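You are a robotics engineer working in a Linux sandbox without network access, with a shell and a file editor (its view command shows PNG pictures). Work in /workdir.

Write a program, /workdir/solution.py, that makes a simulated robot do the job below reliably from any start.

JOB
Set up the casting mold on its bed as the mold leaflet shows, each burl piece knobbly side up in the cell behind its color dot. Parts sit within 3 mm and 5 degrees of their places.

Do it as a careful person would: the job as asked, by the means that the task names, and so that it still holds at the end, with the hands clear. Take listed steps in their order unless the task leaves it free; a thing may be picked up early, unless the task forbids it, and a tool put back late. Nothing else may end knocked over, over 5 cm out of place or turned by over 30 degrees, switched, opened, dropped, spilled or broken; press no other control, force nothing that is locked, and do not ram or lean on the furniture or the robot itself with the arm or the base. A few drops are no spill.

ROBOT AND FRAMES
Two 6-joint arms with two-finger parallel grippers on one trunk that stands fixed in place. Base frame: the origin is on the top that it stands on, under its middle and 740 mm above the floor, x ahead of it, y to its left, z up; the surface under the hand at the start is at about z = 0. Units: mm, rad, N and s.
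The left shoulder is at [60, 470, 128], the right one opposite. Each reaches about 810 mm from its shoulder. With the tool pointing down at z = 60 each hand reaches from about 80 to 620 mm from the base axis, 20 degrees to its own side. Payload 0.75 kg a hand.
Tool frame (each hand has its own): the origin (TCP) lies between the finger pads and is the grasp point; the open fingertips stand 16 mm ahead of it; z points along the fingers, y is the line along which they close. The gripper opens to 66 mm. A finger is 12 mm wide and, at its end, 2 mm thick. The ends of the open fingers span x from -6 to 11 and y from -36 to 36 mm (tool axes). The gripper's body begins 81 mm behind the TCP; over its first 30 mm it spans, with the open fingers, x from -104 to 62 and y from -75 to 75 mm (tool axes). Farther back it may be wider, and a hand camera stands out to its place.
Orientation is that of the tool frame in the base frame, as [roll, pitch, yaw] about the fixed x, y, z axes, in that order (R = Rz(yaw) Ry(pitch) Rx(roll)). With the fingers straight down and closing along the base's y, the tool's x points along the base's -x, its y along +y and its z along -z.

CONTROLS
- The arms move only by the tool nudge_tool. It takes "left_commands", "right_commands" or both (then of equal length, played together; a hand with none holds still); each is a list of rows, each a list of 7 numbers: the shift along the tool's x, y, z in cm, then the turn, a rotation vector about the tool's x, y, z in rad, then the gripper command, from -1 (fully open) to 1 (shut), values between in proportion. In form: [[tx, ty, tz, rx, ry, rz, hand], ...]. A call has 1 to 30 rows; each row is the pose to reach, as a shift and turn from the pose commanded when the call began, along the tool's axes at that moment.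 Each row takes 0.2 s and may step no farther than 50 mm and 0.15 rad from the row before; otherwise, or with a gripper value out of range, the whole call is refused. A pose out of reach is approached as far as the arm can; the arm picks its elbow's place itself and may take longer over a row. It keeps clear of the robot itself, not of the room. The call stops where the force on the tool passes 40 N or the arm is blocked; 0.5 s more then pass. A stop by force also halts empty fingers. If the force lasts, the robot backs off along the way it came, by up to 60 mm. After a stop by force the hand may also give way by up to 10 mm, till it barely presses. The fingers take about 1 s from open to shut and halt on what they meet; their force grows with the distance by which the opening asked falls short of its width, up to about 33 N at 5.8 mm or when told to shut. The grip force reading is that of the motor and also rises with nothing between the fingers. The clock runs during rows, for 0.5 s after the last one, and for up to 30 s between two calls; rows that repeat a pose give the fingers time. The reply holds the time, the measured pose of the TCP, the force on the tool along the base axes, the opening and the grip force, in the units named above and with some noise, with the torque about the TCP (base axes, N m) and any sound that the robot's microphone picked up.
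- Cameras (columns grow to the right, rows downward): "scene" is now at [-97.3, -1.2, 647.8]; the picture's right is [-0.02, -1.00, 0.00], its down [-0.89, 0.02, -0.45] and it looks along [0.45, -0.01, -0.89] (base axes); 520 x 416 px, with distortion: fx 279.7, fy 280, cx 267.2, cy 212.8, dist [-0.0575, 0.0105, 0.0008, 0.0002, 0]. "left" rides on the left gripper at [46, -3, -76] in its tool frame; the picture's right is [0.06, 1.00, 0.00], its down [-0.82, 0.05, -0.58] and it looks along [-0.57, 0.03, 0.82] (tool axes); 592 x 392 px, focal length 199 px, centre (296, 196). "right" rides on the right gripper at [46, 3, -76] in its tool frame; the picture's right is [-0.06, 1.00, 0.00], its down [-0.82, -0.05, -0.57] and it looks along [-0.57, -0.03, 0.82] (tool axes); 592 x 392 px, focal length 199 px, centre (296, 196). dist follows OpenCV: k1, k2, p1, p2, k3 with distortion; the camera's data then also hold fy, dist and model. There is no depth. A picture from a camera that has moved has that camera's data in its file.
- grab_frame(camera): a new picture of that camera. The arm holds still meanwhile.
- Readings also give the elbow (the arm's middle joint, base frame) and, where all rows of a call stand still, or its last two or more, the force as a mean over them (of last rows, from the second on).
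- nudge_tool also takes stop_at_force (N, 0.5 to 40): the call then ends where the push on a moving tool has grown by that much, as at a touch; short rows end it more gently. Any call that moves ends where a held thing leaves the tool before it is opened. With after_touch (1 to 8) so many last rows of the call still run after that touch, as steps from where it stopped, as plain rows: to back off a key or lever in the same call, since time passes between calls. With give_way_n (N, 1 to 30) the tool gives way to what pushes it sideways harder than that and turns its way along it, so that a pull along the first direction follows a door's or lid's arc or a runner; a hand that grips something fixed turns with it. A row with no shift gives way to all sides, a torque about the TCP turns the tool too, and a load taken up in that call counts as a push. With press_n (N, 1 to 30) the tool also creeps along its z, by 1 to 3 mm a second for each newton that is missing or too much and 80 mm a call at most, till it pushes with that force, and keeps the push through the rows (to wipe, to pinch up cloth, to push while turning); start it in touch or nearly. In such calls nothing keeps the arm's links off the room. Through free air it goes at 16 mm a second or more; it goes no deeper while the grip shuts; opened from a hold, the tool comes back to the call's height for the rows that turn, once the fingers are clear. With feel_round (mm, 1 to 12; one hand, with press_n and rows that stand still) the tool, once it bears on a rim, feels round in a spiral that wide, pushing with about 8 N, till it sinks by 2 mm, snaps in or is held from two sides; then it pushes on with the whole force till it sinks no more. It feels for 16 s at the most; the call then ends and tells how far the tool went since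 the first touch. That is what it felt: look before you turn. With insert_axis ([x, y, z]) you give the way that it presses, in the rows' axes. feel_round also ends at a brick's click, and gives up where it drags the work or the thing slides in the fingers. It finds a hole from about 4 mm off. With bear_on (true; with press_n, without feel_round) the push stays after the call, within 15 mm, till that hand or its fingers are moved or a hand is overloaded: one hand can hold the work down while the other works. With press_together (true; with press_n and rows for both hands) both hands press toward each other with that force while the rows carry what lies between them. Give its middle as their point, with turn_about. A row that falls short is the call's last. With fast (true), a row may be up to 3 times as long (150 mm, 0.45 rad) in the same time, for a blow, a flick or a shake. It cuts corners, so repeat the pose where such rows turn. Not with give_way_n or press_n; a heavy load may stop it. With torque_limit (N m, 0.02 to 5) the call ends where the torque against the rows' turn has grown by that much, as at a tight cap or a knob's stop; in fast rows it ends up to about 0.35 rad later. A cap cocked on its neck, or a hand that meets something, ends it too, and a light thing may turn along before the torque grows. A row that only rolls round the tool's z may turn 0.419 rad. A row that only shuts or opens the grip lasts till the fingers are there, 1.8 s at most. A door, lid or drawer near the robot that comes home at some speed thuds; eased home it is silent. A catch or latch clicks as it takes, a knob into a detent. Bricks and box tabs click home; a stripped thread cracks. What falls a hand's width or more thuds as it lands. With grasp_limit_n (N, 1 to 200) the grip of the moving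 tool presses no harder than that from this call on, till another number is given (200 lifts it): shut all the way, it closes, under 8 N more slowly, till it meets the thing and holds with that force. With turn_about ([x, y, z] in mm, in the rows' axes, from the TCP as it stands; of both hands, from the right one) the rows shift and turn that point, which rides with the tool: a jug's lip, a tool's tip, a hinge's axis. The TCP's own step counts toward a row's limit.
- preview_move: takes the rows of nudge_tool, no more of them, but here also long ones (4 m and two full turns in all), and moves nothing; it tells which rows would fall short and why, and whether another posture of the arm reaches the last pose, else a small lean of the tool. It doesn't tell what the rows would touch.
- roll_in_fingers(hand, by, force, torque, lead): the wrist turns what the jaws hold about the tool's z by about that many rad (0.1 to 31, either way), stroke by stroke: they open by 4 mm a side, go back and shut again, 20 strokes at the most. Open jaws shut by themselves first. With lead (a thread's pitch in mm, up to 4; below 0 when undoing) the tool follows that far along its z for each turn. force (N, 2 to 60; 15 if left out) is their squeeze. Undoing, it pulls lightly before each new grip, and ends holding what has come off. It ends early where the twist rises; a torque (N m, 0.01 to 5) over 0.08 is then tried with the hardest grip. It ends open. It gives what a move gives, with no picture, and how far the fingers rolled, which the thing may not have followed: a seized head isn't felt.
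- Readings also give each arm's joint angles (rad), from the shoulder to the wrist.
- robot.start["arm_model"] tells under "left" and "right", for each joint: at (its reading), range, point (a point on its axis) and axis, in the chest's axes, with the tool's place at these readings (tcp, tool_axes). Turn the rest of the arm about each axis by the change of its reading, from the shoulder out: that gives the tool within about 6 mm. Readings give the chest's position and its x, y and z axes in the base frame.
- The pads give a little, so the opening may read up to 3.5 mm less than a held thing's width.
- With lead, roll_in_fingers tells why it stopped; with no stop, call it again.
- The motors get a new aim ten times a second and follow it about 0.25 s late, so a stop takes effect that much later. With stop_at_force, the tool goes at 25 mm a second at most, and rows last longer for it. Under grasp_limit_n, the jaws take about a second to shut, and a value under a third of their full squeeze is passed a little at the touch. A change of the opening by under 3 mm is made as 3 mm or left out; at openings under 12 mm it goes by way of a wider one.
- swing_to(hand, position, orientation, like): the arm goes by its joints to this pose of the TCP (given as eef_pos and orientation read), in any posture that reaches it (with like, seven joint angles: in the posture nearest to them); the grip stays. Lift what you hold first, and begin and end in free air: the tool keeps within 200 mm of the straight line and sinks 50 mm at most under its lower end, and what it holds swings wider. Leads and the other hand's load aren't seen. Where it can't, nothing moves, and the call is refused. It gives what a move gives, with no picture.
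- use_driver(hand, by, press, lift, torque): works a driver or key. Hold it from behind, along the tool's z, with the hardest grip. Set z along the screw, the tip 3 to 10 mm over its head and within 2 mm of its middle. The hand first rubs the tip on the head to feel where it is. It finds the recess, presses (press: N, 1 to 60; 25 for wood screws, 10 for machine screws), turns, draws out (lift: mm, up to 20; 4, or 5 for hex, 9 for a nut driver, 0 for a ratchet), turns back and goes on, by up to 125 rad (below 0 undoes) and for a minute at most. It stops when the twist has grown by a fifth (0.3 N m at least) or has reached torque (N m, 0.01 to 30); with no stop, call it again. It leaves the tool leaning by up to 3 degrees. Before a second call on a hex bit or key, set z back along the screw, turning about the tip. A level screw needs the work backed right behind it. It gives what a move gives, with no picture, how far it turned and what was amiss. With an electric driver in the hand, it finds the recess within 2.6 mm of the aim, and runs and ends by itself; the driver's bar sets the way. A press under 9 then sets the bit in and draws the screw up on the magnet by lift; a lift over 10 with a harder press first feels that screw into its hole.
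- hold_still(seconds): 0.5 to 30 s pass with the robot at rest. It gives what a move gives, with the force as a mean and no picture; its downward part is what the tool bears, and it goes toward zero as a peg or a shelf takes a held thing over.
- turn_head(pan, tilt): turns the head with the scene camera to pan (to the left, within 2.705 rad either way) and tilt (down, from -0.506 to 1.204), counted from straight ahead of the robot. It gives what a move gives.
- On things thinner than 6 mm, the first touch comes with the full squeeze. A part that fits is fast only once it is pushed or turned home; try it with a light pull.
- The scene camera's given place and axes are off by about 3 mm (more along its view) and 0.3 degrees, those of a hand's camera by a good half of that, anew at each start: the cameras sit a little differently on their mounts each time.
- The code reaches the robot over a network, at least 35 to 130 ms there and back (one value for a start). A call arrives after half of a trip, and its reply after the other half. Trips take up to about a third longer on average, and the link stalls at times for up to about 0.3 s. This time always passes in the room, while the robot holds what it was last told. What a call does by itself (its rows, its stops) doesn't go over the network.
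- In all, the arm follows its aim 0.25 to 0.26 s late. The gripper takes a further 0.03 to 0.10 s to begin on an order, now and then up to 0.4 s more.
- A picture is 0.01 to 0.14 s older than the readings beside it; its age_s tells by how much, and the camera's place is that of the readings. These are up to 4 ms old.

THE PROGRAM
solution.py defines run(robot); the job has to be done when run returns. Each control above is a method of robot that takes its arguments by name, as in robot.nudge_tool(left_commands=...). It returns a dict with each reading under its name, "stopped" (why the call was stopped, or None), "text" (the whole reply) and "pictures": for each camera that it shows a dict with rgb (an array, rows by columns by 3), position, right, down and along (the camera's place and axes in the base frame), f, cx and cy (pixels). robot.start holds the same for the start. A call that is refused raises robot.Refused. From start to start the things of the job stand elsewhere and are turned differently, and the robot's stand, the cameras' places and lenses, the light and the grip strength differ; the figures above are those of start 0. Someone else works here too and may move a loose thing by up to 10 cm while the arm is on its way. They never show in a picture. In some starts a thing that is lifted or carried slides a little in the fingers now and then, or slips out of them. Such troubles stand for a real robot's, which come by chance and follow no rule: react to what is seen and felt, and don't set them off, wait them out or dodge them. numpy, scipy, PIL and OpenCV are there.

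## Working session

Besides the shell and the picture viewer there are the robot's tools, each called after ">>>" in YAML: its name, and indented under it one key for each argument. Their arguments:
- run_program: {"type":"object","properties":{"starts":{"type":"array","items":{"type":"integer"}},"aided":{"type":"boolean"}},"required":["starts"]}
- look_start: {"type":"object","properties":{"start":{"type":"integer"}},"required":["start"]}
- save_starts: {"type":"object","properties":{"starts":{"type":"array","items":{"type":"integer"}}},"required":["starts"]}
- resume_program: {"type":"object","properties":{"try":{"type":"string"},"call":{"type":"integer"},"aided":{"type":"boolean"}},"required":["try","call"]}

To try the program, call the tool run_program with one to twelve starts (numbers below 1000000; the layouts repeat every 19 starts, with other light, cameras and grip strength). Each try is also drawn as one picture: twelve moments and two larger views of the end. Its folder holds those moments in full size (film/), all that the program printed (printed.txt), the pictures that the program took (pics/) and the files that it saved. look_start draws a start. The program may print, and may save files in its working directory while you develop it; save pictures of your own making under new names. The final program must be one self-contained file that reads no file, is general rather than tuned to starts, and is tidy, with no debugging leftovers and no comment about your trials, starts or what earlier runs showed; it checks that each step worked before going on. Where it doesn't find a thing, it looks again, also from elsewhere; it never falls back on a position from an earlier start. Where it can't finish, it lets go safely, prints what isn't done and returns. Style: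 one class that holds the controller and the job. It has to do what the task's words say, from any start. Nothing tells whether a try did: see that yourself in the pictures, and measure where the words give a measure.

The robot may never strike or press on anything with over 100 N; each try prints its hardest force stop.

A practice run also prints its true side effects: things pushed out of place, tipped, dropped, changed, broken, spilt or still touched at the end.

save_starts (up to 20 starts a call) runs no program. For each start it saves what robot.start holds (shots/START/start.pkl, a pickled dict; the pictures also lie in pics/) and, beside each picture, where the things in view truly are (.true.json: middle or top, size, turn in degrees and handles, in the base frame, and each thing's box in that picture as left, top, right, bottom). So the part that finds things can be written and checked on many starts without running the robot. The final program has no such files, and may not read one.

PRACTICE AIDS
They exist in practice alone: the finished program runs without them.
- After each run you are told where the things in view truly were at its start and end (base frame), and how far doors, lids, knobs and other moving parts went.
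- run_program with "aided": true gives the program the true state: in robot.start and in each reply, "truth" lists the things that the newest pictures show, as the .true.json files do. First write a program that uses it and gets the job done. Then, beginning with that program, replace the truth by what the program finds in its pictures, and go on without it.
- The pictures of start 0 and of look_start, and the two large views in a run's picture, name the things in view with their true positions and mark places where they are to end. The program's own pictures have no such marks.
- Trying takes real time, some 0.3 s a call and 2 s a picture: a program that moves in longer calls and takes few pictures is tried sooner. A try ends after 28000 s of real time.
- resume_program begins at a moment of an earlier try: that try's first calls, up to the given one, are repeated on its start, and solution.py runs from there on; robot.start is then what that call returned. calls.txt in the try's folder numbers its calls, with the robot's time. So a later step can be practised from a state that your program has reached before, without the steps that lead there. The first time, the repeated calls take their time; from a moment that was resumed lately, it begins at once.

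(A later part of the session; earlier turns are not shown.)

```bash
cd /workdir && cat src/a_vision.py
```

```text
"""Set up the casting mold: two walls, four dividers, three burl pieces, two yokes.

The scene camera finds the parts roughly. The hand cameras fit box models of the bed and the
parts to the edges in their pictures; each view of the bed also calibrates that arm. A part is
measured in the fingers, steered over its seat, felt into it and checked there by a picture.
Lengths are in mm, angles in rad, and poses are 4 x 4 matrices in the base frame.
"""
from functools import partial
from itertools import permutations, product
from types import SimpleNamespace as Record

import cv2
import numpy as np
from scipy.spatial.distance import cdist
from scipy.spatial.transform import Rotation

PI = np.pi
HANDS = ('left', 'right')


# ------------------------------------------------------------------ poses

def pose(position=(0, 0, 0), rotation=None):
    result = np.eye(4)
    result[:3, 3] = position
    if rotation is not None:
        result[:3, :3] = rotation
    return result


def shift(x=0, y=0, z=0):
    return pose((x, y, z))


def turn(x=0, y=0, z=0):
    """The pose that turns by this rotation vector."""
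    return pose(rotation=cv2.Rodrigues(np.array([x, y, z], float))[0])


def inverse(frame):
    return pose(-frame[:3, :3].T @ frame[:3, 3], frame[:3, :3].T)


def carry(frame, points):
    """Points that are given in a frame, in the axes that the frame is given in."""
    return np.asarray(points) @ frame[:3, :3].T + frame[:3, 3]


def motion(twist, pivot=(0, 0, 0)):
    """The rigid motion that turns by twist[3:] about the pivot and shifts by twist[:3]."""
    return pose(np.add(pivot, twist[:3])) @ turn(*twist[3:]) @ pose(np.negative(pivot))


def offset(frame, origin):
    """The twist about its own origin that takes one pose (origin) to another (frame)."""
    rotation = Rotation.from_matrix(frame[:3, :3] @ origin[:3, :3].T)
    return np.r_[frame[:3, 3] - origin[:3, 3], rotation.as_rotvec()]


def spread(sigmas, frame=None):
    """The covariance of a twist whose six sigmas are given along a frame's axes."""
    axes = np.eye(6) if frame is None else np.kron(np.eye(2), frame[:3, :3])
    return (axes * np.square(sigmas)) @ axes.T


# ------------------------------------------------------------------ the things of the job

MAT, SLATE, WHITE, RED = (95, 130, 105), (72, 75, 80), (225, 239, 242), (190, 70, 55)
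WOOD = (165, 143, 95)
DYES = {'blue': (66, 124, 185), 'orange': (195, 130, 55), 'purple': (130, 88, 170)}
MAT_TOP, HOLDER_FLOOR, HOLDER_TOP, GROOVE_FLOOR, BED_TOP = 1.1, 5, 15, 8.4, 14.1
WALL_Y, SLOT_X, CELL_X, NOTCH_X = 41, (-57, -19, 19, 57), (-38, 0, 38), 73
WALL_HEIGHT, NOTCH_FLOOR, YOKE_LEG = 46, 41, 23


def creases(boxes):
    """The ends of the creases of a union of boxes."""
    grid = [np.unique(boxes[:, axis]) for axis in range(3)]
    cells = np.stack(np.meshgrid(*[(g[1:] + g[:-1]) / 2 for g in grid], indexing='ij'), -1)
    cells = cells[..., None, :]
    solid = np.pad(((cells > boxes[..., 0]) & (cells < boxes[..., 1])).all(-1).any(-1), 1)
    lines = []
    for a, b, c in ((0, 1, 2), (1, 2, 0), (2, 0, 1)):
        bend = np.diff(np.diff(solid.transpose(a, b, c).astype(int), axis=1), axis=2) != 0
        for j, k in zip(*np.nonzero(bend.any(0))):
            for ends in grid[a][np.flatnonzero(np.diff(bend[:, j, k]))].reshape(-1, 2):
                line = np.zeros((2, 3))
                line[:, a], line[:, b], line[:, c] = ends, grid[b][j], grid[c][k]
                lines.append(line)
    return lines


def ring(x, y, z):
    """The sides of a level polygon with these corners."""
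    corners = np.c_[x, y, np.full(len(x), z)]
    return list(zip(corners, np.roll(corners, 1, axis=0)))


def make_shape(kind, colour, boxes, dots=(), lines=(), steps=(2, 2, 2), rough=0):
    """A model made of boxes, long along its x and standing on its z = 0, with dots on top.

    Its creases and the further lines are sampled at a step that depends on their direction.
    Its top may be rough by so many mm.
    """
    boxes = np.array(boxes, float).reshape(-1, 3, 2)
    low, high = boxes[..., 0].min(0), boxes[..., 1].max(0)
    lines = creases(boxes) + list(lines)
    angles = np.linspace(0, 2 * PI, 32, endpoint=False)
    for x, y, radius, _ in dots:
        lines += ring(x + radius * np.cos(angles), y + radius * np.sin(angles), high[2] + .4)
    points, directions = [], []
    for first, last in lines:
        length = np.linalg.norm(last - first)
        direction = (last - first) / length
        step = steps[np.abs(direction).argmax()]
        count = max(1, int((length - 1) / step))
        points += [(first + last) / 2 + (k - (count - 1) / 2) * step * direction for k in range(count)]
        directions += [direction] * count
    corners = np.array([(x, y, z) for x in (low[0], high[0]) for y in (low[1], high[1])
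                        for z in (low[2], high[2])])
    points = np.array(points)
    return Record(kind=kind, colour=np.array(colour, float), boxes=boxes, dots=dots,
                  points=points, directions=np.array(directions), corners=corners,
                  slack=rough * (points[:, 2] > high[2] - 3), size=high - low, middle=(low + high) / 2)


def make_bed(dyes):
    """The bed with dots of these dyes, from left to right."""
    lands = ((-75, -WALL_Y - 6.5), (-WALL_Y + 6.5, WALL_Y - 6.5), (WALL_Y + 6.5, 70))
    boxes = [(-110, 110, -75, 70, MAT_TOP, GROOVE_FLOOR)]
    boxes += [(-110, 110, *land, MAT_TOP, BED_TOP) for land in lands]
    boxes += [(*end, -75, 70, MAT_TOP, BED_TOP) for end in ((-110, -85.5), (85.5, 110))]
    dots = [(x, -62, 8, dye) for x, dye in zip(CELL_X, dyes)]
    return make_shape('bed', SLATE, boxes, dots, steps=(3, 3, 3))


def make_wall():
    """The slots are in the wall's +y face."""
    inner, outer = NOTCH_X - 7.5, NOTCH_X + 7.5
    cuts = [-85, -outer, -inner, *(x + s for x in SLOT_X for s in (-4.5, 4.5)), inner, outer, 85]
    boxes = [(*land, -6, 6, 0, WALL_HEIGHT) for land in np.reshape(cuts, (-1, 2))]
    boxes += [(-inner, inner, -6, 2, 0, WALL_HEIGHT), (-85, -inner, -6, 6, 0, NOTCH_FLOOR),
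              (inner, 85, -6, 6, 0, NOTCH_FLOOR)]
    return make_shape('wall', WHITE, boxes)


BED, WALL = make_bed(DYES), make_wall()
DIVIDER = make_shape('divider', WHITE, [(-38.5, 38.5, -4, 4, 0, 39)], steps=(2, .5, 2),
                     lines=ring((-37.5, 37.5, 37.5, -37.5), (-3, -3, 3, 3), 40))  # a bevelled top
YOKE = make_shape('yoke', RED, [(-57, 57, -6.8, 6.8, YOKE_LEG, 40), (-57, -48, -6.8, 6.8, 0, 40),
                                (48, 57, -6.8, 6.8, 0, 40)], steps=(2, 1, 2))
BURLS = {dye: make_shape('burl', colour, [(-29, 29, -12.5, 12.5, 0, 31)], rough=1)
         for dye, colour in DYES.items()}

UPRIGHT, LYING, ON_END = turn(), turn(x=PI / 2), turn(y=PI / 2)
RESTS = (UPRIGHT, LYING, inverse(LYING), ON_END, inverse(ON_END), LYING @ LYING)


def about_middle(shape, rotation):
    """A rotation of a shape about its middle, as a pose in the shape's frame."""
    return pose(shape.middle) @ rotation @ pose(-shape.middle)


def middle_of(body):
    return carry(body.pose, body.shape.middle)


def extent(shape, rest):
    """The length, width and height of a shape that is turned from upright by one of the RESTS."""
    return np.abs(rest[:3, :3]) @ shape.size


def resting(shape, rest):
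    """The pose of the shape that rests like this on the plane z = 0."""
    return shift(z=extent(shape, rest)[2] / 2) @ rest @ pose(-shape.middle)


def rest_of(frame):
    """Which of the RESTS a pose is nearest to."""
    return max(RESTS, key=lambda rest: rest[2, :3] @ frame[2, :3])


def tilt_of(frame):
    return np.arccos(min(rest_of(frame)[2, :3] @ frame[2, :3], 1))


def stands(frame):
    return rest_of(frame) is UPRIGHT and tilt_of(frame) < .12


# ------------------------------------------------------------------ pictures

def hue(rgb):
    light = np.log(np.maximum(rgb, 8))
    return light[..., ::2] - light[..., 1:2]


def make_view(picture):
    """A picture without distortion and colour cast, with its camera's pose as it is read."""
    lens = np.array([[picture['f'], 0, picture['cx']],
                     [0, picture.get('fy', picture['f']), picture['cy']], [0, 0, 1]], float)
    rgb = picture['rgb']
    if 'dist' in picture:
        rgb = cv2.undistort(rgb, lens, np.array(picture['dist'], float))
    else:
        lens[:2, 2] -= .5
    image = rgb.astype(np.float32)
    red, green, blue = image.transpose(2, 0, 1)
    mat = (green > 1.15 * red) & (green > 1.08 * blue) & (green > 60)
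    if mat.sum() > 1500:
        image *= (MAT / np.median(image[mat], axis=0)).astype(np.float32)
    axes = np.array([picture['right'], picture['down'], picture['along']]).T
    return Record(image=image, focal=np.diag(lens)[:2], centre=lens[:2, 2],
                  camera=pose(picture['position'], Rotation.from_matrix(axes).as_matrix()),
                  clear=np.ones(image.shape[:2], np.float32), only=None)


def mask_fingers(view, gap):
    """Mark the part of a hand camera's picture that the fingers cover."""
    shut = np.array([(0, 152), (-85, 189), (-132, 184), (-180, 215), (-195, 310), (-330, 395),
                     (-42, 395), (-31, 370), (-2, 190)])
    wide = np.array([(-69, 148), (-235, 184), (-297, 177), (-380, 200), (-400, 310), (-500, 395),
                     (-183, 395), (-135, 340), (-67, 170)])
    outline = shut + (wide - shut) * gap / 66
    cover = np.zeros(view.clear.shape, np.uint8)
    for side in (1, -1):
        cv2.fillPoly(cover, [np.int32(outline * (side, 1) + (view.centre[0], 0))], 1)
    dark = cv2.GaussianBlur(view.image.max(2), (0, 0), 1) < 80
    cover = cv2.erode(cover, np.ones((17, 17))) | (cv2.dilate(cover, np.ones((27, 27))) & dark)
    view.clear = 1 - cv2.dilate(cover, np.ones((3, 3))).astype(np.float32)


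def project(view, points):
    """Pixels and depths of points."""
    local = carry(inverse(view.camera), points)
    depth = np.maximum(local[..., 2:], 1e-3)
    return local[..., :2] / depth * view.focal + view.centre, depth[..., 0]


def rays(view, pixels):
    local = np.c_[(pixels - view.centre) / view.focal, np.ones(len(pixels))]
    return local @ view.camera[:3, :3].T


def at_height(view, pixels, height):
    """The points at a height that these pixels look at."""
    ray, eye = rays(view, pixels), view.camera[:3, 3]
    return eye + ray * ((height - eye[2]) / np.minimum(ray[:, 2], -1e-3))[:, None]


def sample(image, pixels, how=cv2.INTER_LINEAR):
    """The image's values at a 2D array of pixels; zero outside of it."""
    return cv2.remap(image, pixels.astype(np.float32), None, how)


def trace(view, pixels, bodies):
    """Depth and expected colour at these pixels."""
    ray = rays(view, pixels)
    depth, colour = np.full(len(ray), 1e6), np.tile(np.array(MAT, float), (len(ray), 1))
    for body in bodies:
        outline, ahead = project(view, carry(body.pose, body.shape.corners))
        near = np.arange(len(ray))
        if ahead.min() > 1:
            near = near[((pixels >= outline.min(0)) & (pixels <= outline.max(0))).all(1)]
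        eye = carry(inverse(body.pose), view.camera[:3, 3])
        local = ray[near] @ body.pose[:3, :3] + 1e-9
        low, high = ((body.shape.boxes[..., k] - eye).T[:, :, None] / local.T[:, None]
                     for k in (0, 1))
        entry = np.minimum(low, high)
        inside = entry.max(0)
        inside[(inside > np.maximum(low, high).min(0)) | (inside < 0)] = 2e6
        hit = np.flatnonzero(inside.min(0) < depth[near])
        box = inside[:, hit].argmin(0)
        depth[near[hit]] = inside[box, hit]
        upward = np.abs(body.pose[2, entry[:, box, hit].argmax(0)])
        colour[near[hit]] = body.shape.colour * (.55 + .45 * upward[:, None])
        spot = eye + local[hit] * inside[box, hit, None]
        for x, y, radius, dye in body.shape.dots:
            colour[near[hit[np.hypot(spot[:, 0] - x, spot[:, 1] - y) < radius]]] = DYES[dye]
        if view.only:
            colour[near[hit]] = body.shape.colour if body.shape is view.only else MAT
    return depth, colour


def visible_edges(view, targets, bodies, blind=False):
    """The targets' crease points that should show as a clean step of colour.

    Blind, all points in sight are given, and no step is foretold for them.
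    """
    points = np.vstack([carry(t.pose, t.shape.points) for t in targets])
    points[:, 2] = np.maximum(points[:, 2], MAT_TOP)
    along = np.vstack([t.shape.directions @ t.pose[:3, :3].T for t in targets])
    pixels, depth = project(view, points)
    blur = np.hypot(1, np.hstack([t.shape.slack for t in targets]) * view.focal[0] / depth)
    tangent = project(view, points + .1 * along)[0] - pixels
    length = np.linalg.norm(tangent, axis=1)
    inside = (pixels > 3).all(1) & (pixels < np.array(view.clear.shape[::-1]) - 4).all(1)
    keep = np.flatnonzero(inside & (depth > 15) & (length * depth > .02 * view.focal[0]))
    keep = keep[trace(view, pixels[keep], bodies)[0] > depth[keep] - 1.5]
    normals = tangent[keep, ::-1] * (1, -1) / length[keep, None]
    if blind:
        return Record(points=points[keep], pixels=pixels[keep], normals=normals, blur=blur[keep],
                      contrast=None)
    across = pixels[keep] + np.array([-2.2, -.3, .3, 2.2])[:, None, None] * normals
    colours = trace(view, across.reshape(-1, 2), bodies)[1].reshape(4, -1, 3)
    steps = np.diff(colours, axis=0)
    size = np.linalg.norm(steps, axis=2)
    column, row = across.round().astype(int).transpose(2, 0, 1)
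    good = (size[1] > 20) & (size[0] < 10) & (size[2] < 10) & view.clear[row, column].all(0)
    keep = keep[good]
    return Record(points=points[keep], pixels=pixels[keep], normals=normals[good], blur=blur[keep],
                  contrast=steps[1, good],
                  tint=np.linalg.norm(hue(colours[2, good]) - hue(colours[1, good]), axis=1))


def edge_finder(view, edges, reach):
    """A function from shifts along the edges' normals to the way left to the nearest real edge.

    Both are counted in units of the edges' blur.
    """
    ticks = np.arange(-2 * reach - 3, 2 * reach + 4) / 2
    line = edges.pixels[:, None] + ticks[:, None] * edges.normals[:, None]
    side = edges.normals[:, None, ::-1] * (1, -1)
    profile = sum(sample(view.image, line + k * side, cv2.INTER_CUBIC) for k in (-1, 0, 1)) / 3
    if edges.contrast is None:
        step = np.linalg.norm(profile[:, 3:-1] - profile[:, 1:-3], axis=2)
        real = step[:, 1:-1] > 12
    else:
        change = profile[:, 4:] - profile[:, :-4]
        expected = np.linalg.norm(edges.contrast, axis=1)[:, None]
        step = np.einsum('nsc,nc->ns', change, edges.contrast / expected)
        clear, hues = sample(view.clear, line) > .5, hue(profile)
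        tint = np.linalg.norm(hues[:, 6:] - hues[:, :-6], axis=2)
        real = ((step > np.maximum(.2 * expected, .6 * np.linalg.norm(change, axis=2)))[:, 1:-1]
                & (tint >= .22 * edges.tint[:, None]) & clear[:, 5:-1] & clear[:, 1:-5])
    before, here, after = step[:, :-2], step[:, 1:-1], step[:, 2:]
    peak = real & (here >= before) & (here > after)
    ticks = ticks[3:-3]
    place = ticks + .25 * (before - after) / np.minimum(before - 2 * here + after, -1e-6)
    left = np.maximum.accumulate(np.where(peak, place, -1e3), axis=1)
    right = np.minimum.accumulate(np.where(peak, place, 1e3)[:, ::-1], axis=1)[:, ::-1]
    nearest = np.where(ticks - left < right - ticks, left, right)
    rows = np.arange(len(nearest))

    def way_left(shifts):
        columns = np.clip(2 * (shifts * edges.blur + reach) + .5, 0, 4 * reach).astype(int)
        return nearest[rows, columns] / edges.blur - shifts
    return way_left


def align(view, targets, bodies, pivot, prior, noise=.7, blind=False):
    """The twist about the pivot that lays the targets' edges on those of the picture.

    prior is the covariance of that twist. The result holds the twist, its covariance, how many
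    edge points were expected and matched, and the same for the patches of the picture that they
    lie in (extent and cover).
    """
    stiffness = np.linalg.inv(prior)
    twist, moved = np.zeros(6), Record(**vars(view))
    for limit in (45, 6, 3):
        moved.camera = inverse(motion(twist, pivot)) @ view.camera
        edges = visible_edges(moved, targets, bodies, blind)
        if len(edges.pixels) < 10:
            return Record(twist=np.zeros(6), spread=prior, matched=0, expected=0, share=0,
                          cover=0, extent=0)
        local = carry(inverse(moved.camera), edges.points)
        pull = edges.normals * view.focal / local[:, 2:]
        pull = np.c_[pull, -(pull * local[:, :2]).sum(1) / local[:, 2]] @ moved.camera[:3, :3].T
        jacobian = np.c_[pull, np.cross(edges.points - pivot, pull)]
        sigma = np.sqrt(np.einsum('ni,ij,nj->n', jacobian, prior, jacobian))
        reach = int(np.clip(3.5 * np.percentile(sigma, 80) + 2, 3, limit))
        way_left = edge_finder(moved, edges, reach + int(2 * edges.blur.max() - 2))
        jacobian /= edges.blur[:, None]
        steps = np.zeros((1, 6))
        if reach > 6:
            draws = np.random.default_rng(0).multivariate_normal(twist, 2 * prior, 60 * reach)
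            votes = np.exp(-np.square(way_left(draws @ jacobian.T) / (1 + reach / 8))).sum(1)
            steps = np.vstack([steps, draws[np.argsort(-votes)[:12]]])
        for width in np.geomspace(1 + reach / 5, .8, 7):
            miss = way_left(steps @ jacobian.T)
            weighted = jacobian.T / (noise * (1 + np.square(miss / width)))[:, None] ** 2
            hessian = weighted @ jacobian + stiffness
            force = weighted @ miss[..., None] - stiffness @ (twist + steps)[..., None]
            steps = steps + np.linalg.solve(hessian, force)[..., 0]
        hits = np.exp(-np.square(way_left(steps @ jacobian.T) / 1.2))
        total = twist + steps
        best = np.argmax(hits.sum(1) - .5 * np.einsum('ni,ij,nj->n', total, stiffness, total))
        twist, hits = total[best], hits[best]
    _, patch, crowd = np.unique(edges.pixels // 4 @ (1, 1000), return_inverse=True, return_counts=True)
    return Record(twist=twist, spread=np.linalg.inv(hessian[best]), matched=hits.sum(),
                  expected=len(hits), share=hits.mean(), cover=hits @ (1 / crowd[patch]),
                  extent=len(crowd))


def hue_map(view, colour):
    """For each pixel, how much it has this colour's hue."""
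    stray = np.linalg.norm(hue(view.image) - hue(colour), axis=2)
    return np.float32(np.exp(-(stray / (.55 * np.linalg.norm(hue(MAT) - hue(colour)))) ** 4))


def paint_map(view, colour):
    """For each pixel, how much it looks like a lit top face of this colour on the mat."""
    axis = np.subtract(colour, MAT)
    share = (view.image - np.float32(MAT)) @ axis / (axis @ axis)
    return np.float32(np.clip(np.minimum(share, 2.4 - share), 0, 1) * hue_map(view, colour))


def stencil(view, shape):
    """The view with this shape's hue painted flat, and all else as bare mat."""
    cover = cv2.GaussianBlur(cv2.medianBlur(hue_map(view, shape.colour), 3), (0, 0), .6)
    image = np.float32(MAT + cover[..., None] * (shape.colour - MAT))
    return Record(**{**vars(view), 'image': image, 'only': shape})


def silhouette(view, body):
    """A mask of the body's bounding box in the picture."""
    mask = np.zeros(view.clear.shape, np.uint8)
    pixels = project(view, carry(body.pose, body.shape.corners))[0].clip(-5e3, 5e3)
    return cv2.fillConvexPoly(mask, cv2.convexHull(np.int32(pixels.round())), 1)


def hue_share(view, body, bodies):
    """How much of what should be seen of a body has the body's hue."""
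    pixels = np.argwhere(silhouette(view, body) * view.clear > .5)[::5, ::-1]
    others = [other for other in bodies if other is not body]
    column, row = pixels[trace(view, pixels, [body])[0] < trace(view, pixels, others)[0]].T
    return hue_map(view, body.shape.colour)[row, column].sum() / (len(row) + 5)


def is_reversed(view, burl, bodies):
    """Whether a burl piece's outline is wavy at what is taken for its foot, and straight at its top."""
    def bend(values):
        return np.abs(values[:-4] - 2 * values[2:-2] + values[4:])
    view = stencil(view, burl.shape)
    edges = visible_edges(view, [burl], bodies)
    edges.blur[:] = 1
    waves = bend(edge_finder(view, edges, 6)(np.zeros((1, len(edges.blur))))[0])
    in_line = (bend(edges.points).sum(1) < .01) & (waves < 8)
    heights = carry(inverse(burl.pose), edges.points[2:-2])[:, 2]
    foot, top = (waves[in_line & (np.abs(heights - end) < 1.2)] for end in (0, burl.shape.size[2]))
    return min(len(foot), len(top)) > 10 and top.mean() < .38 and foot.mean() > .45


def top_pattern(shape, rest):
    """42 points along the top of a resting shape, then 48 points just round it."""
    ends = carry(resting(shape, rest), shape.boxes.transpose(0, 2, 1))
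    low, high = ends.min(1), ends.max(1)
    spots = np.random.default_rng(0).uniform(low.min(0) - 9, high.max(0) + 9, (3000, 3))
    outside = np.maximum(low - spots[:, None], spots[:, None] - high)[..., :2].max(2)
    distance = outside.min(1)
    spots[:, 2] = np.where(outside <= np.maximum(distance, 0)[:, None], high[:, 2], 0).max(1)
    inner = spots[distance < -1][:42]
    return np.vstack([inner[inner[:, 0].argsort()], spots[(distance > 3) & (distance < 8)][:48]])


def search_top(view, paint, seeds, shape, rest, floor_at):
    """The best score, seed and pose of a resting shape whose top is centred on one of the seeds."""
    placed, pattern = resting(shape, rest), top_pattern(shape, rest)
    height = carry(placed, shape.corners)[:, 2].max()
    floor = floor_at(at_height(view, seeds, height + BED_TOP))
    feet = at_height(view, seeds, height + floor) - (0, 0, height)
    lopsided = shape is YOKE and rest is LYING
    best = Record(score=-2)
    for yaw in np.arange(0, 2 * PI if lopsided else PI, 5 / shape.size[0]):
        seen = sample(paint, project(view, feet[:, None] + carry(turn(z=yaw), pattern))[0])
        thirds = seen[:, :42].reshape(-1, 3, 14).mean(2)
        scores = (thirds.min(1) + thirds.mean(1)) / 2 - seen[:, 42:].mean(1)
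        k = scores.argmax()
        if scores[k] > best.score:
            best = Record(score=scores[k], seed=k, pose=pose(feet[k]) @ turn(z=yaw) @ placed)
    return best


def seeds_in(view, paint):
    """A sample of the pixels of this paint that look at where the arms work."""
    pixels = np.argwhere(paint > .45)[:, ::-1].astype(float)
    spots = at_height(view, pixels, 30)
    pixels = pixels[(spots[:, 0] > -40) & (spots[:, 0] < 680) & (np.abs(spots[:, 1]) < 530)]
    return np.random.default_rng(0).permutation(pixels)[:1200]


def find_bed(view):
    """The bed in the scene camera's picture, with its pose and the order of its dots, or None."""
    paint = np.minimum(1.7 * paint_map(view, SLATE), 1)
    seeds = seeds_in(view, cv2.blur(paint, (21, 21)) * .7)
    seeds = seeds[at_height(view, seeds, BED_TOP)[:, 0] > 120]
    if not len(seeds):
        return None
    rough = search_top(view, paint, seeds, BED, UPRIGHT, lambda spots: np.full(len(spots), MAT_TOP))
    choices = []
    for yaw in (0, PI):
        bed = Record(shape=BED, pose=rough.pose @ about_middle(BED, turn(z=yaw)))
        fit = align(view, [bed], [bed], bed.pose[:3, 3], spread((6, 6, .01, 1e-4, 1e-4, .05)))
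        found = motion(fit.twist, bed.pose[:3, 3]) @ bed.pose
        dots = project(view, carry(found, [(x, y, BED_TOP) for x, y, _, _ in BED.dots]))[0]
        shown = {dye: sample(paint_map(view, colour), dots[None])[0] for dye, colour in DYES.items()}
        choices += [(np.mean([shown[dye][k] for k, dye in enumerate(dyes)]) * fit.share, found, dyes)
                    for dyes in permutations(DYES)]
    score, found, dyes = max(choices, key=lambda choice: choice[0])
    return Record(shape=make_bed(dyes), pose=found) if score > .3 else None


def find_leaflets(view):
    """A mask of the big white sheets, and the foot line of the nearest one as two points."""
    white = np.uint8(paint_map(view, WHITE) > .4)
    _, labels, stats, middles = cv2.connectedComponentsWithStats(white)
    sheets, feet = np.zeros_like(white), []
    for label in 1 + np.flatnonzero(stats[1:, cv2.CC_STAT_AREA] > 1500):
        pixels = np.argwhere(labels == label)[:, ::-1]
        if at_height(view, pixels.astype(float), 0)[:, 0].max() < 750:
            continue
        lowest = np.array([(u, pixels[pixels[:, 0] == u, 1].max() + .5)
                           for u in np.unique(pixels[:, 0])])
        spots = at_height(view, lowest, 0)[:, :2]
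        first, second = np.random.default_rng(0).choice(spots, (2, 300))
        normals = (second - first)[:, ::-1] * (1, -1) + 1e-6
        normals /= np.linalg.norm(normals, axis=1)[:, None]
        normals *= np.sign(normals[:, :1])
        behind = np.einsum('kni,ki->kn', spots - first[:, None], normals)
        best = ((np.abs(behind) < 5).sum(1) * (normals[:, 0] > .5)).argmax()
        ends = spots[np.abs(behind[best]) < 5][[0, -1]]
        pixels = pixels[(at_height(view, pixels, 0)[:, :2] - first[best]) @ normals[best] > -4]
        if len(pixels) and np.linalg.norm(ends[1] - ends[0]) > 1:
            cv2.fillConvexPoly(sheets, cv2.convexHull(np.int32(pixels)), 1)
            feet.append(ends)
    return sheets, feet
```

```bash
cd /workdir && cat rj.py; ls runs/030_start40 | head -20; ls runs/024_start22; nproc
```

```text
"""rj.job(run, n): the run's own program replayed up to call n; returns (module, job)"""
import pickle, importlib.util
def job(run, upto):
    start, log = pickle.load(open(f'/workdir/runs/{run}/log.pkl', 'rb'))
    spec = importlib.util.spec_from_file_location('old', f'/workdir/runs/{run}/solution.py'); m = importlib.util.module_from_spec(spec); spec.loader.exec_module(m)
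    class End(BaseException): pass
    class Fake:
        class Refused(Exception): pass
        def __init__(s): s.start = start; s.n = 0; s.t = 0; s.truth = None
        def __getattr__(s, name):
            def call(**kw):
                if s.n >= upto or log[s.n][0] != name: raise End
                s.n += 1; return log[s.n - 1][2]
            return call
    m._log = m._overlay = lambda *a, **k: None
    j = m._Dev(Fake())
    try: j.run()
    except End: pass
    return m, j
calls.txt
film
film.png
pics
printed.txt
solution.py
calls.txt
dbg
dbg.txt
film
film.png
log.pkl
pics
printed.txt
solution.py
2
```

```bash
cd /workdir && f=runs/023_start17/dbg.txt; n=$(grep -n "plan burl" $f | sed -n 2p | cut -d: -f1); sed -n "$n,+62p" $f | cut -c1-150
```

```text
[524 848s] plan burl [ 421. -324.] right blue burl piece cost 20 lean 0 w 58.0 0.1s
[526 850s]   cal right True 276/368 [ 0.05 -0.04 -0.58 -0.02  0.23 -0.02]
[526 850s]   ident burl True 2 ['76/82', '71/82'] [ 0.31 -0.17  0.07  0.01 -0.   -0.13] z 0.0 up [-0.01 -0.03 57.3 ]
[527 851s]    descend (0,) {'stride': 4}
[528 852s]     creep 0.0 -0.3 -4.0 0.0 0.0 0.0 -> 0.9 0.6 21.5 -0.1 0.1 0.2 load 2.0
[529 854s]     creep -0.6 -0.4 -4.0 0.0 0.0 0.0 -> 0.5 0.2 18.0 -0.1 0.1 0.2 load 0.4
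[530 856s]     creep -0.3 0.0 -4.0 0.0 0.0 0.0 -> 0.5 0.3 13.2 -0.1 0.1 0.2 load 1.6
[531 857s]     creep -0.4 0.0 -4.0 0.0 0.0 -0.1 -> -1.1 -0.4 9.1 -0.1 0.1 0.2 load 0.3
[532 859s]     creep 0.7 0.3 -4.0 0.0 0.0 -0.1 -> -0.0 0.1 6.0 -0.1 -0.0 0.2 load 0.1
[533 860s]     creep 0.0 0.0 -4.0 0.0 0.0 0.0 -> 0.4 0.3 2.0 -0.1 -0.0 0.2 load -0.7
[534 862s]     creep -0.3 0.0 -2.0 0.0 0.0 0.0 -> 0.3 -0.0 -0.8 -0.1 -0.0 0.1 load 0.0
[535 864s]   grip right 57.0 of 58.0 [ 0.3 -0.1 -1.1 -0.1 -0.  -0.3]
[541 875s]   cal right True 659/736 [-0.08 -0.63  0.27  0.08  0.08  0.09]
[541 875s]   held burl ['77/110', '77/110'] change [-0.2  0.7  0.3] truth-est [-5.1  4.7  3.1] tilt 0 (0)
[542 876s]    descend (47.3,) {}
[543 878s]     creep -0.5 -0.2 -2.0 0.0 0.0 0.0 -> -0.2 0.0 52.0 0.1 0.0 -0.1 load 0.1
[544 880s]     creep 0.0 0.0 -2.0 0.0 0.0 0.0 -> -0.4 -0.8 49.3 0.0 0.0 -0.1 load -0.6
[545 881s]     creep 0.3 0.6 -2.0 0.0 0.0 0.0 -> 0.0 0.3 47.3 0.1 0.0 -0.1 load -0.4
[546 881s]   cal right True 646/744 [ 0.14  0.1  -0.05  0.    0.01  0.  ]
[546 881s]   held burl ['74/110', '73/110'] change [0.1 0.3 0.4] truth-est [-4.8  4.5  3.2] tilt 0 (0)
[546 881s]    descend (np.float64(7.372545694543316),) {}
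[547 883s]     creep 0.0 0.0 -2.0 0.0 0.0 0.0 -> -0.1 0.7 45.6 0.6 -0.0 -0.1 load -1.1
[548 885s]     creep 0.0 -0.5 -2.0 -0.4 0.0 0.0 -> 0.1 -0.4 41.6 -0.0 -0.0 -0.1 load -3.9
[549 886s]     creep 0.0 0.3 -2.0 0.0 0.0 0.0 -> -0.1 0.1 40.7 -0.1 0.1 -0.2 load -1.8
[550 888s]     creep 0.0 0.0 -2.0 0.0 0.0 0.0 -> -0.8 -0.2 38.7 -0.1 0.1 -0.2 load -0.3
[551 890s]     creep 0.6 0.0 -2.0 0.0 0.0 0.1 -> -0.7 0.1 37.5 -0.0 -0.0 -0.2 load 0.4
[552 891s]     creep 0.5 0.0 -2.0 0.0 0.0 0.1 -> -0.6 0.5 35.8 -0.0 -0.0 -0.2 load 0.1
[553 893s]     creep 0.4 -0.3 -2.0 0.0 0.0 0.1 -> -0.7 -0.1 33.4 -0.1 -0.0 -0.2 load 0.0
[554 894s]     creep 0.5 0.0 -2.0 0.0 0.0 0.1 -> -0.0 1.2 30.3 0.1 -0.1 0.3 load -0.4
[555 896s]     creep 0.0 -0.9 -2.0 0.0 0.0 -0.2 -> 0.5 -0.3 28.8 -0.1 0.0 0.2 load -3.7
[556 898s]     creep -0.3 0.0 -2.0 0.0 0.0 -0.1 -> 0.3 -0.3 27.4 -0.1 0.1 0.2 load 0.0
[557 899s]     creep -0.2 0.0 -2.0 0.0 0.0 -0.1 -> 0.2 -0.3 25.9 -0.1 0.1 0.2 load 0.2
[558 901s]     creep 0.0 0.0 -2.0 0.0 0.0 -0.1 -> 0.1 -0.5 23.5 -0.1 0.1 0.2 load 0.1
[559 902s]     creep 0.0 0.3 -2.0 0.0 0.0 0.0 -> 0.3 -0.2 20.4 0.2 0.0 -0.0 load -0.8
[560 904s]     creep 0.0 0.0 -2.0 0.0 0.0 0.0 -> 0.8 0.4 19.9 0.3 -0.1 -0.0 load 0.0
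[561 906s]     creep -0.6 -0.3 -2.0 0.0 0.0 0.0 -> 0.1 -0.9 17.7 0.2 -0.0 -0.1 load -0.1
[562 907s]     creep 0.0 0.6 -2.0 0.0 0.0 0.0 -> 0.6 0.1 15.6 0.3 -0.0 -0.2 load 1.2
[563 909s]     creep -0.4 0.0 -2.0 0.0 0.0 0.0 -> 0.0 -0.9 13.0 0.2 -0.0 -0.3 load 0.0
[564 910s]     creep 0.0 0.6 -2.0 0.0 0.0 0.2 -> -0.1 -0.4 11.5 0.2 -0.0 -0.3 load 0.0
[565 912s]     creep 0.0 0.3 -2.0 0.0 0.0 0.2 -> 0.4 -0.3 8.8 0.0 -0.0 -0.2 load -0.2
[566 914s]     creep -0.2 0.2 -1.4 0.0 0.0 0.0 -> 0.6 0.1 8.8 0.0 -0.1 -0.1 load -1.1
[567 915s]     creep -0.4 0.0 -1.4 0.0 0.0 0.0 -> 0.4 1.2 7.5 0.1 -0.2 0.1 load 3.4
[569 916s]   cal right True 374/672 [-0.21  0.27 -0.24 -0.15 -0.03  0.  ]
[569 916s] WALLS [-3.53  3.93] [-2.81  2.49]
[570 918s] withdraw
[571 918s]   cal right True 454/745 [ 0.42  0.05  0.02 -0.02  0.06  0.01]
[571 918s]   held burl ['36/50', '39/50'] change [ 0.  -0.1  0. ] truth-est [-5.7  5.4  1.3] tilt 0 (0)
[571 918s]    descend (0.5,) {'stride': 1.5}
[573 920s]   cal right True 428/752 [-0.06  0.33  0.01 -0.04 -0.01 -0.  ]
[573 920s] WALLS [-4.72  3.97] [-1.88  1.8 ]
[574 922s]     creep 0.0 0.0 4.0 0.0 0.0 0.0 -> -1.4 -1.3 -0.0 -0.1 0.3 0.0 load -1.6
[575 923s]     creep 0.7 1.0 4.0 0.0 0.0 0.0 -> -1.9 -1.8 1.8 -0.7 0.6 0.0 load -3.5
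[576 925s]     creep 1.1 1.4 4.0 0.6 -0.4 0.0 -> -1.7 -1.5 2.9 -0.6 0.6 0.1 load -2.1
[577 926s]     creep 0.9 1.2 4.0 0.5 -0.4 0.0 -> -0.4 -0.5 3.5 -0.3 0.2 0.1 load -4.4
[578 928s]     creep 0.0 0.5 4.0 0.0 0.0 0.0 -> 0.4 0.3 7.0 -0.3 0.2 0.2 load -5.6
[579 930s]     creep -0.5 0.0 4.0 0.0 0.0 0.0 -> -0.3 -0.4 8.2 -0.6 0.4 0.2 load -7.1
[580 931s]     creep 0.0 0.4 4.0 0.5 0.0 0.0 -> 0.1 0.0 12.8 -0.2 0.2 -0.3 load -5.3
[581 933s]     creep -0.3 0.0 4.0 0.0 0.0 0.2 -> 0.1 -0.2 15.6 -0.4 0.2 0.1 load -6.1
[582 934s]     creep -0.3 0.2 4.0 0.4 0.0 0.0 -> -0.8 1.1 20.9 0.3 0.2 0.0 load -5.6
[587 938s]   cal right True 598/955 [-0.17  0.1  -0.31 -0.03 -0.03 -0.06]
[587 938s] SEATED blue burl piece True ['43/52', '46/52'] 0.90 [-0.82  0.32  0.01  0.   -0.   -1.45]
[587 938s] plan burl [ 477. -378.] right orange burl piece cost 30 lean 0 w 58.0 0.1s
[590 943s]   cal right False 0/0 [0. 0. 0. 0. 0. 0.]
```

```bash
cd /workdir; cat src/b_arm.py; grep -h "plan burl" runs/02[0-4]*/dbg.txt runs/03[6-9]*/dbg.txt | grep "burl piece" | awk '{for(i=1;i<=NF;i++) if($i=="lean") print $(i+1)}' | sort | uniq -c; cat x_over2.py
```

```text
# ------------------------------------------------------------------ arms

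UPPER_ARM, ELBOW_OFFSET, FOREARM, HAND_LENGTH = 300, 59.5, 300, 199.8
JOINT_LOW, JOINT_HIGH = (-3, -1.75, .1, -2.2, .3, -2.95), (3, 1.17, 2.9, 2.2, 2.15, 2.95)
FRICTION_LAG = np.array([1.8, 10, 5.5, 2, 2, 2]) * 1e-3
DOWN = turn(y=PI)
FINGERTIP, FULL_GAP, TRAVEL_HEIGHT = 16, 66, 92
CAMERA_MOUNT = {'left': shift(46.4, -2.8, -76) @ turn(-.4901, -.4618, 1.4598),
                'right': shift(46.4, 2.8, -76) @ turn(-.4691, -.4980, 1.5744)}

# Errors of an arm: joint offsets, two sags, its base, its camera's mount, and a local remainder.
ARM_SIGMAS = np.r_[[.03] * 6, [.008] * 2, [3] * 3, [.003] * 3, [.5] * 3, [.002] * 3,
                   [.5] * 3, [.002] * 3]
LOCAL = slice(20, 26)


def tool_pose(shoulder, angles):
    waist, lift, elbow, roll, bend, spin = angles
    return (pose(shoulder) @ turn(z=waist) @ turn(y=lift) @ shift(ELBOW_OFFSET, 0, UPPER_ARM)
            @ turn(y=elbow) @ shift(z=FOREARM) @ turn(z=roll) @ turn(y=bend) @ turn(z=spin)
            @ shift(z=HAND_LENGTH))


def wrist_of(shoulder, tool):
    return tool[:3, 3] - HAND_LENGTH * tool[:3, 2] - shoulder


def joint_angles(shoulder, tool):
    wrist = wrist_of(shoulder, tool)
    upper, skew = np.hypot(UPPER_ARM, ELBOW_OFFSET), np.arctan2(ELBOW_OFFSET, UPPER_ARM)
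    cosine = (wrist @ wrist - upper ** 2 - FOREARM ** 2) / (2 * upper * FOREARM)
    fold = np.arccos(np.clip(cosine, -1, .97))  # an elbow that gets straight may flip over
    waist = np.arctan2(wrist[1], wrist[0])
    lift = (np.arctan2(np.hypot(*wrist[:2]), wrist[2]) - skew
            - np.arctan2(FOREARM * np.sin(fold), upper + FOREARM * np.cos(fold)))
    rest = (turn(z=waist) @ turn(y=lift + fold + skew))[:3, :3].T @ tool[:3, :3]
    return np.array([waist, lift, fold + skew, np.arctan2(rest[1, 2], rest[0, 2]),
                     np.arccos(np.clip(rest[2, 2], -1, 1)), np.arctan2(rest[2, 1], -rest[2, 0])])


def true_tool(arm, reading, errors=None):
    """Where the tool is when it reads like this."""
    errors = arm.errors if errors is None else errors
    angles = joint_angles(arm.shoulder, reading)
    plain = tool_pose(arm.shoulder, angles)
    sag = np.hypot(*wrist_of(arm.shoulder, reading)[:2]) / 500, np.sin(angles[1] + angles[2])
    angles += errors[:6]
    angles[1:3] += errors[6:8] * sag
    return (motion(errors[8:14], (300, 0, 0)) @ tool_pose(arm.shoulder, angles)
            @ inverse(plain) @ reading @ motion(errors[LOCAL]))


def true_camera(arm, reading, errors=None):
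    errors = arm.errors if errors is None else errors
    return true_tool(arm, reading, errors) @ CAMERA_MOUNT[arm.name] @ motion(errors[14:20])


def reading_for(arm, tool):
    """What the arm has to read for its tool to be at this pose."""
    reading = tool
    for _ in range(4):
        reading = reading @ inverse(true_tool(arm, reading)) @ tool
    return reading


def hand_points(gap):
    """Points on the fingers and the gripper's body, in the tool's frame."""
    points = [(x, y, z) for x in np.linspace(-104, 62, 7) for y in np.linspace(-75, 75, 6)
              for z in (-81, -125)]
    points += [(x, y, -68) for x in (35, 60) for y in (-20, 20)]
    for back in (0, 5, 10, 16, 24, 34, 46, 60, 75):
        width, thickness = 5 + .28 * back, 2 + .45 * back
        points += [(x, side * (gap / 2 + y), FINGERTIP - back) for side in (1, -1)
                   for x in (-width, 0, width) for y in (0, thickness)]
    return np.array(points)


def distances(points, body):
    """From each point to the body; negative inside it."""
    local = carry(inverse(body.pose), points)[:, None]
    outside = np.maximum(body.shape.boxes[..., 0] - local, local - body.shape.boxes[..., 1])
    return (np.linalg.norm(np.maximum(outside, 0), axis=2) + np.minimum(outside.max(2), 0)).min(1)


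def raised(frame, height):
    return shift(z=height) @ frame
      7 -12
     77 0
     52 10
      2 20
      2 30
# test harness: lets go of one part over the bed, and stops when that stage is done
KIND = 'burl'
_N = {}
def _over(name):
    inner = getattr(_Dev, name)
    def f(s, arm, seat, nominal):
        if 'rng' not in _N:
            _N['rng'] = rng = np.random.default_rng(int(_tm.time()))
            _N['when'] = {'wall': int(rng.choice([1, 2, 2, 2])), 'divider': int(rng.integers(1, 5)), 'burl': int(rng.integers(1, 4)), 'yoke': int(rng.integers(1, 3))}[KIND]
        k = seat.shape.kind; _N[k] = _N.get(k, 0) + 1; rng = _N['rng']
        if k == KIND and _N[k] == _N['when']:
            for _ in range(50):
                goal = shift(*rng.normal(size=2) * rng.choice([8, 25]), 0) @ shift(-25 * (k == "wall"), 0, seat.depth + rng.uniform(20, 50) + YOKE_LEG * (k == 'yoke')) @ nominal @ turn(z=rng.normal() * rng.choice([.05, .4])) @ turn(x=rng.normal() * .1)
                if np.isfinite(s.strain(arm, raised(goal, -50) @ inverse(arm.hold))) and s.room(carry(goal @ inverse(arm.hold), s.outline(arm))) > 15 and s.lowest(arm, goal @ inverse(arm.hold)) > 64: break
            s.travel(arm, goal @ inverse(arm.hold), 10)
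            part = arm.held; arm.held = None; s.set_gap(arm, min(arm.gap + 12, 66)); s.robot.hold_still(seconds=1); part.pose = None
            raise Trouble('TEST DROP ' + k)
        return inner(s, arm, seat, nominal)
    setattr(_Dev, name, f)
_over('insert'); _over('lay_in')
class _Stop(BaseException): pass
def _step(s, due):
    strays = [q for q in s.parts if q.seat is None and (q.pose is None or s.on_bed(q.shape, q.pose))]
    if STAGES.index(due.shape.kind) > STAGES.index(KIND) and not strays or s.robot.n > 1500: raise _Stop
    MoldSetter.next_step(s, due)
_Dev.next_step = _step
def _run(s):
    try: MoldSetter.run(s)
    except _Stop: s.finish()
_Dev.run = _run
```

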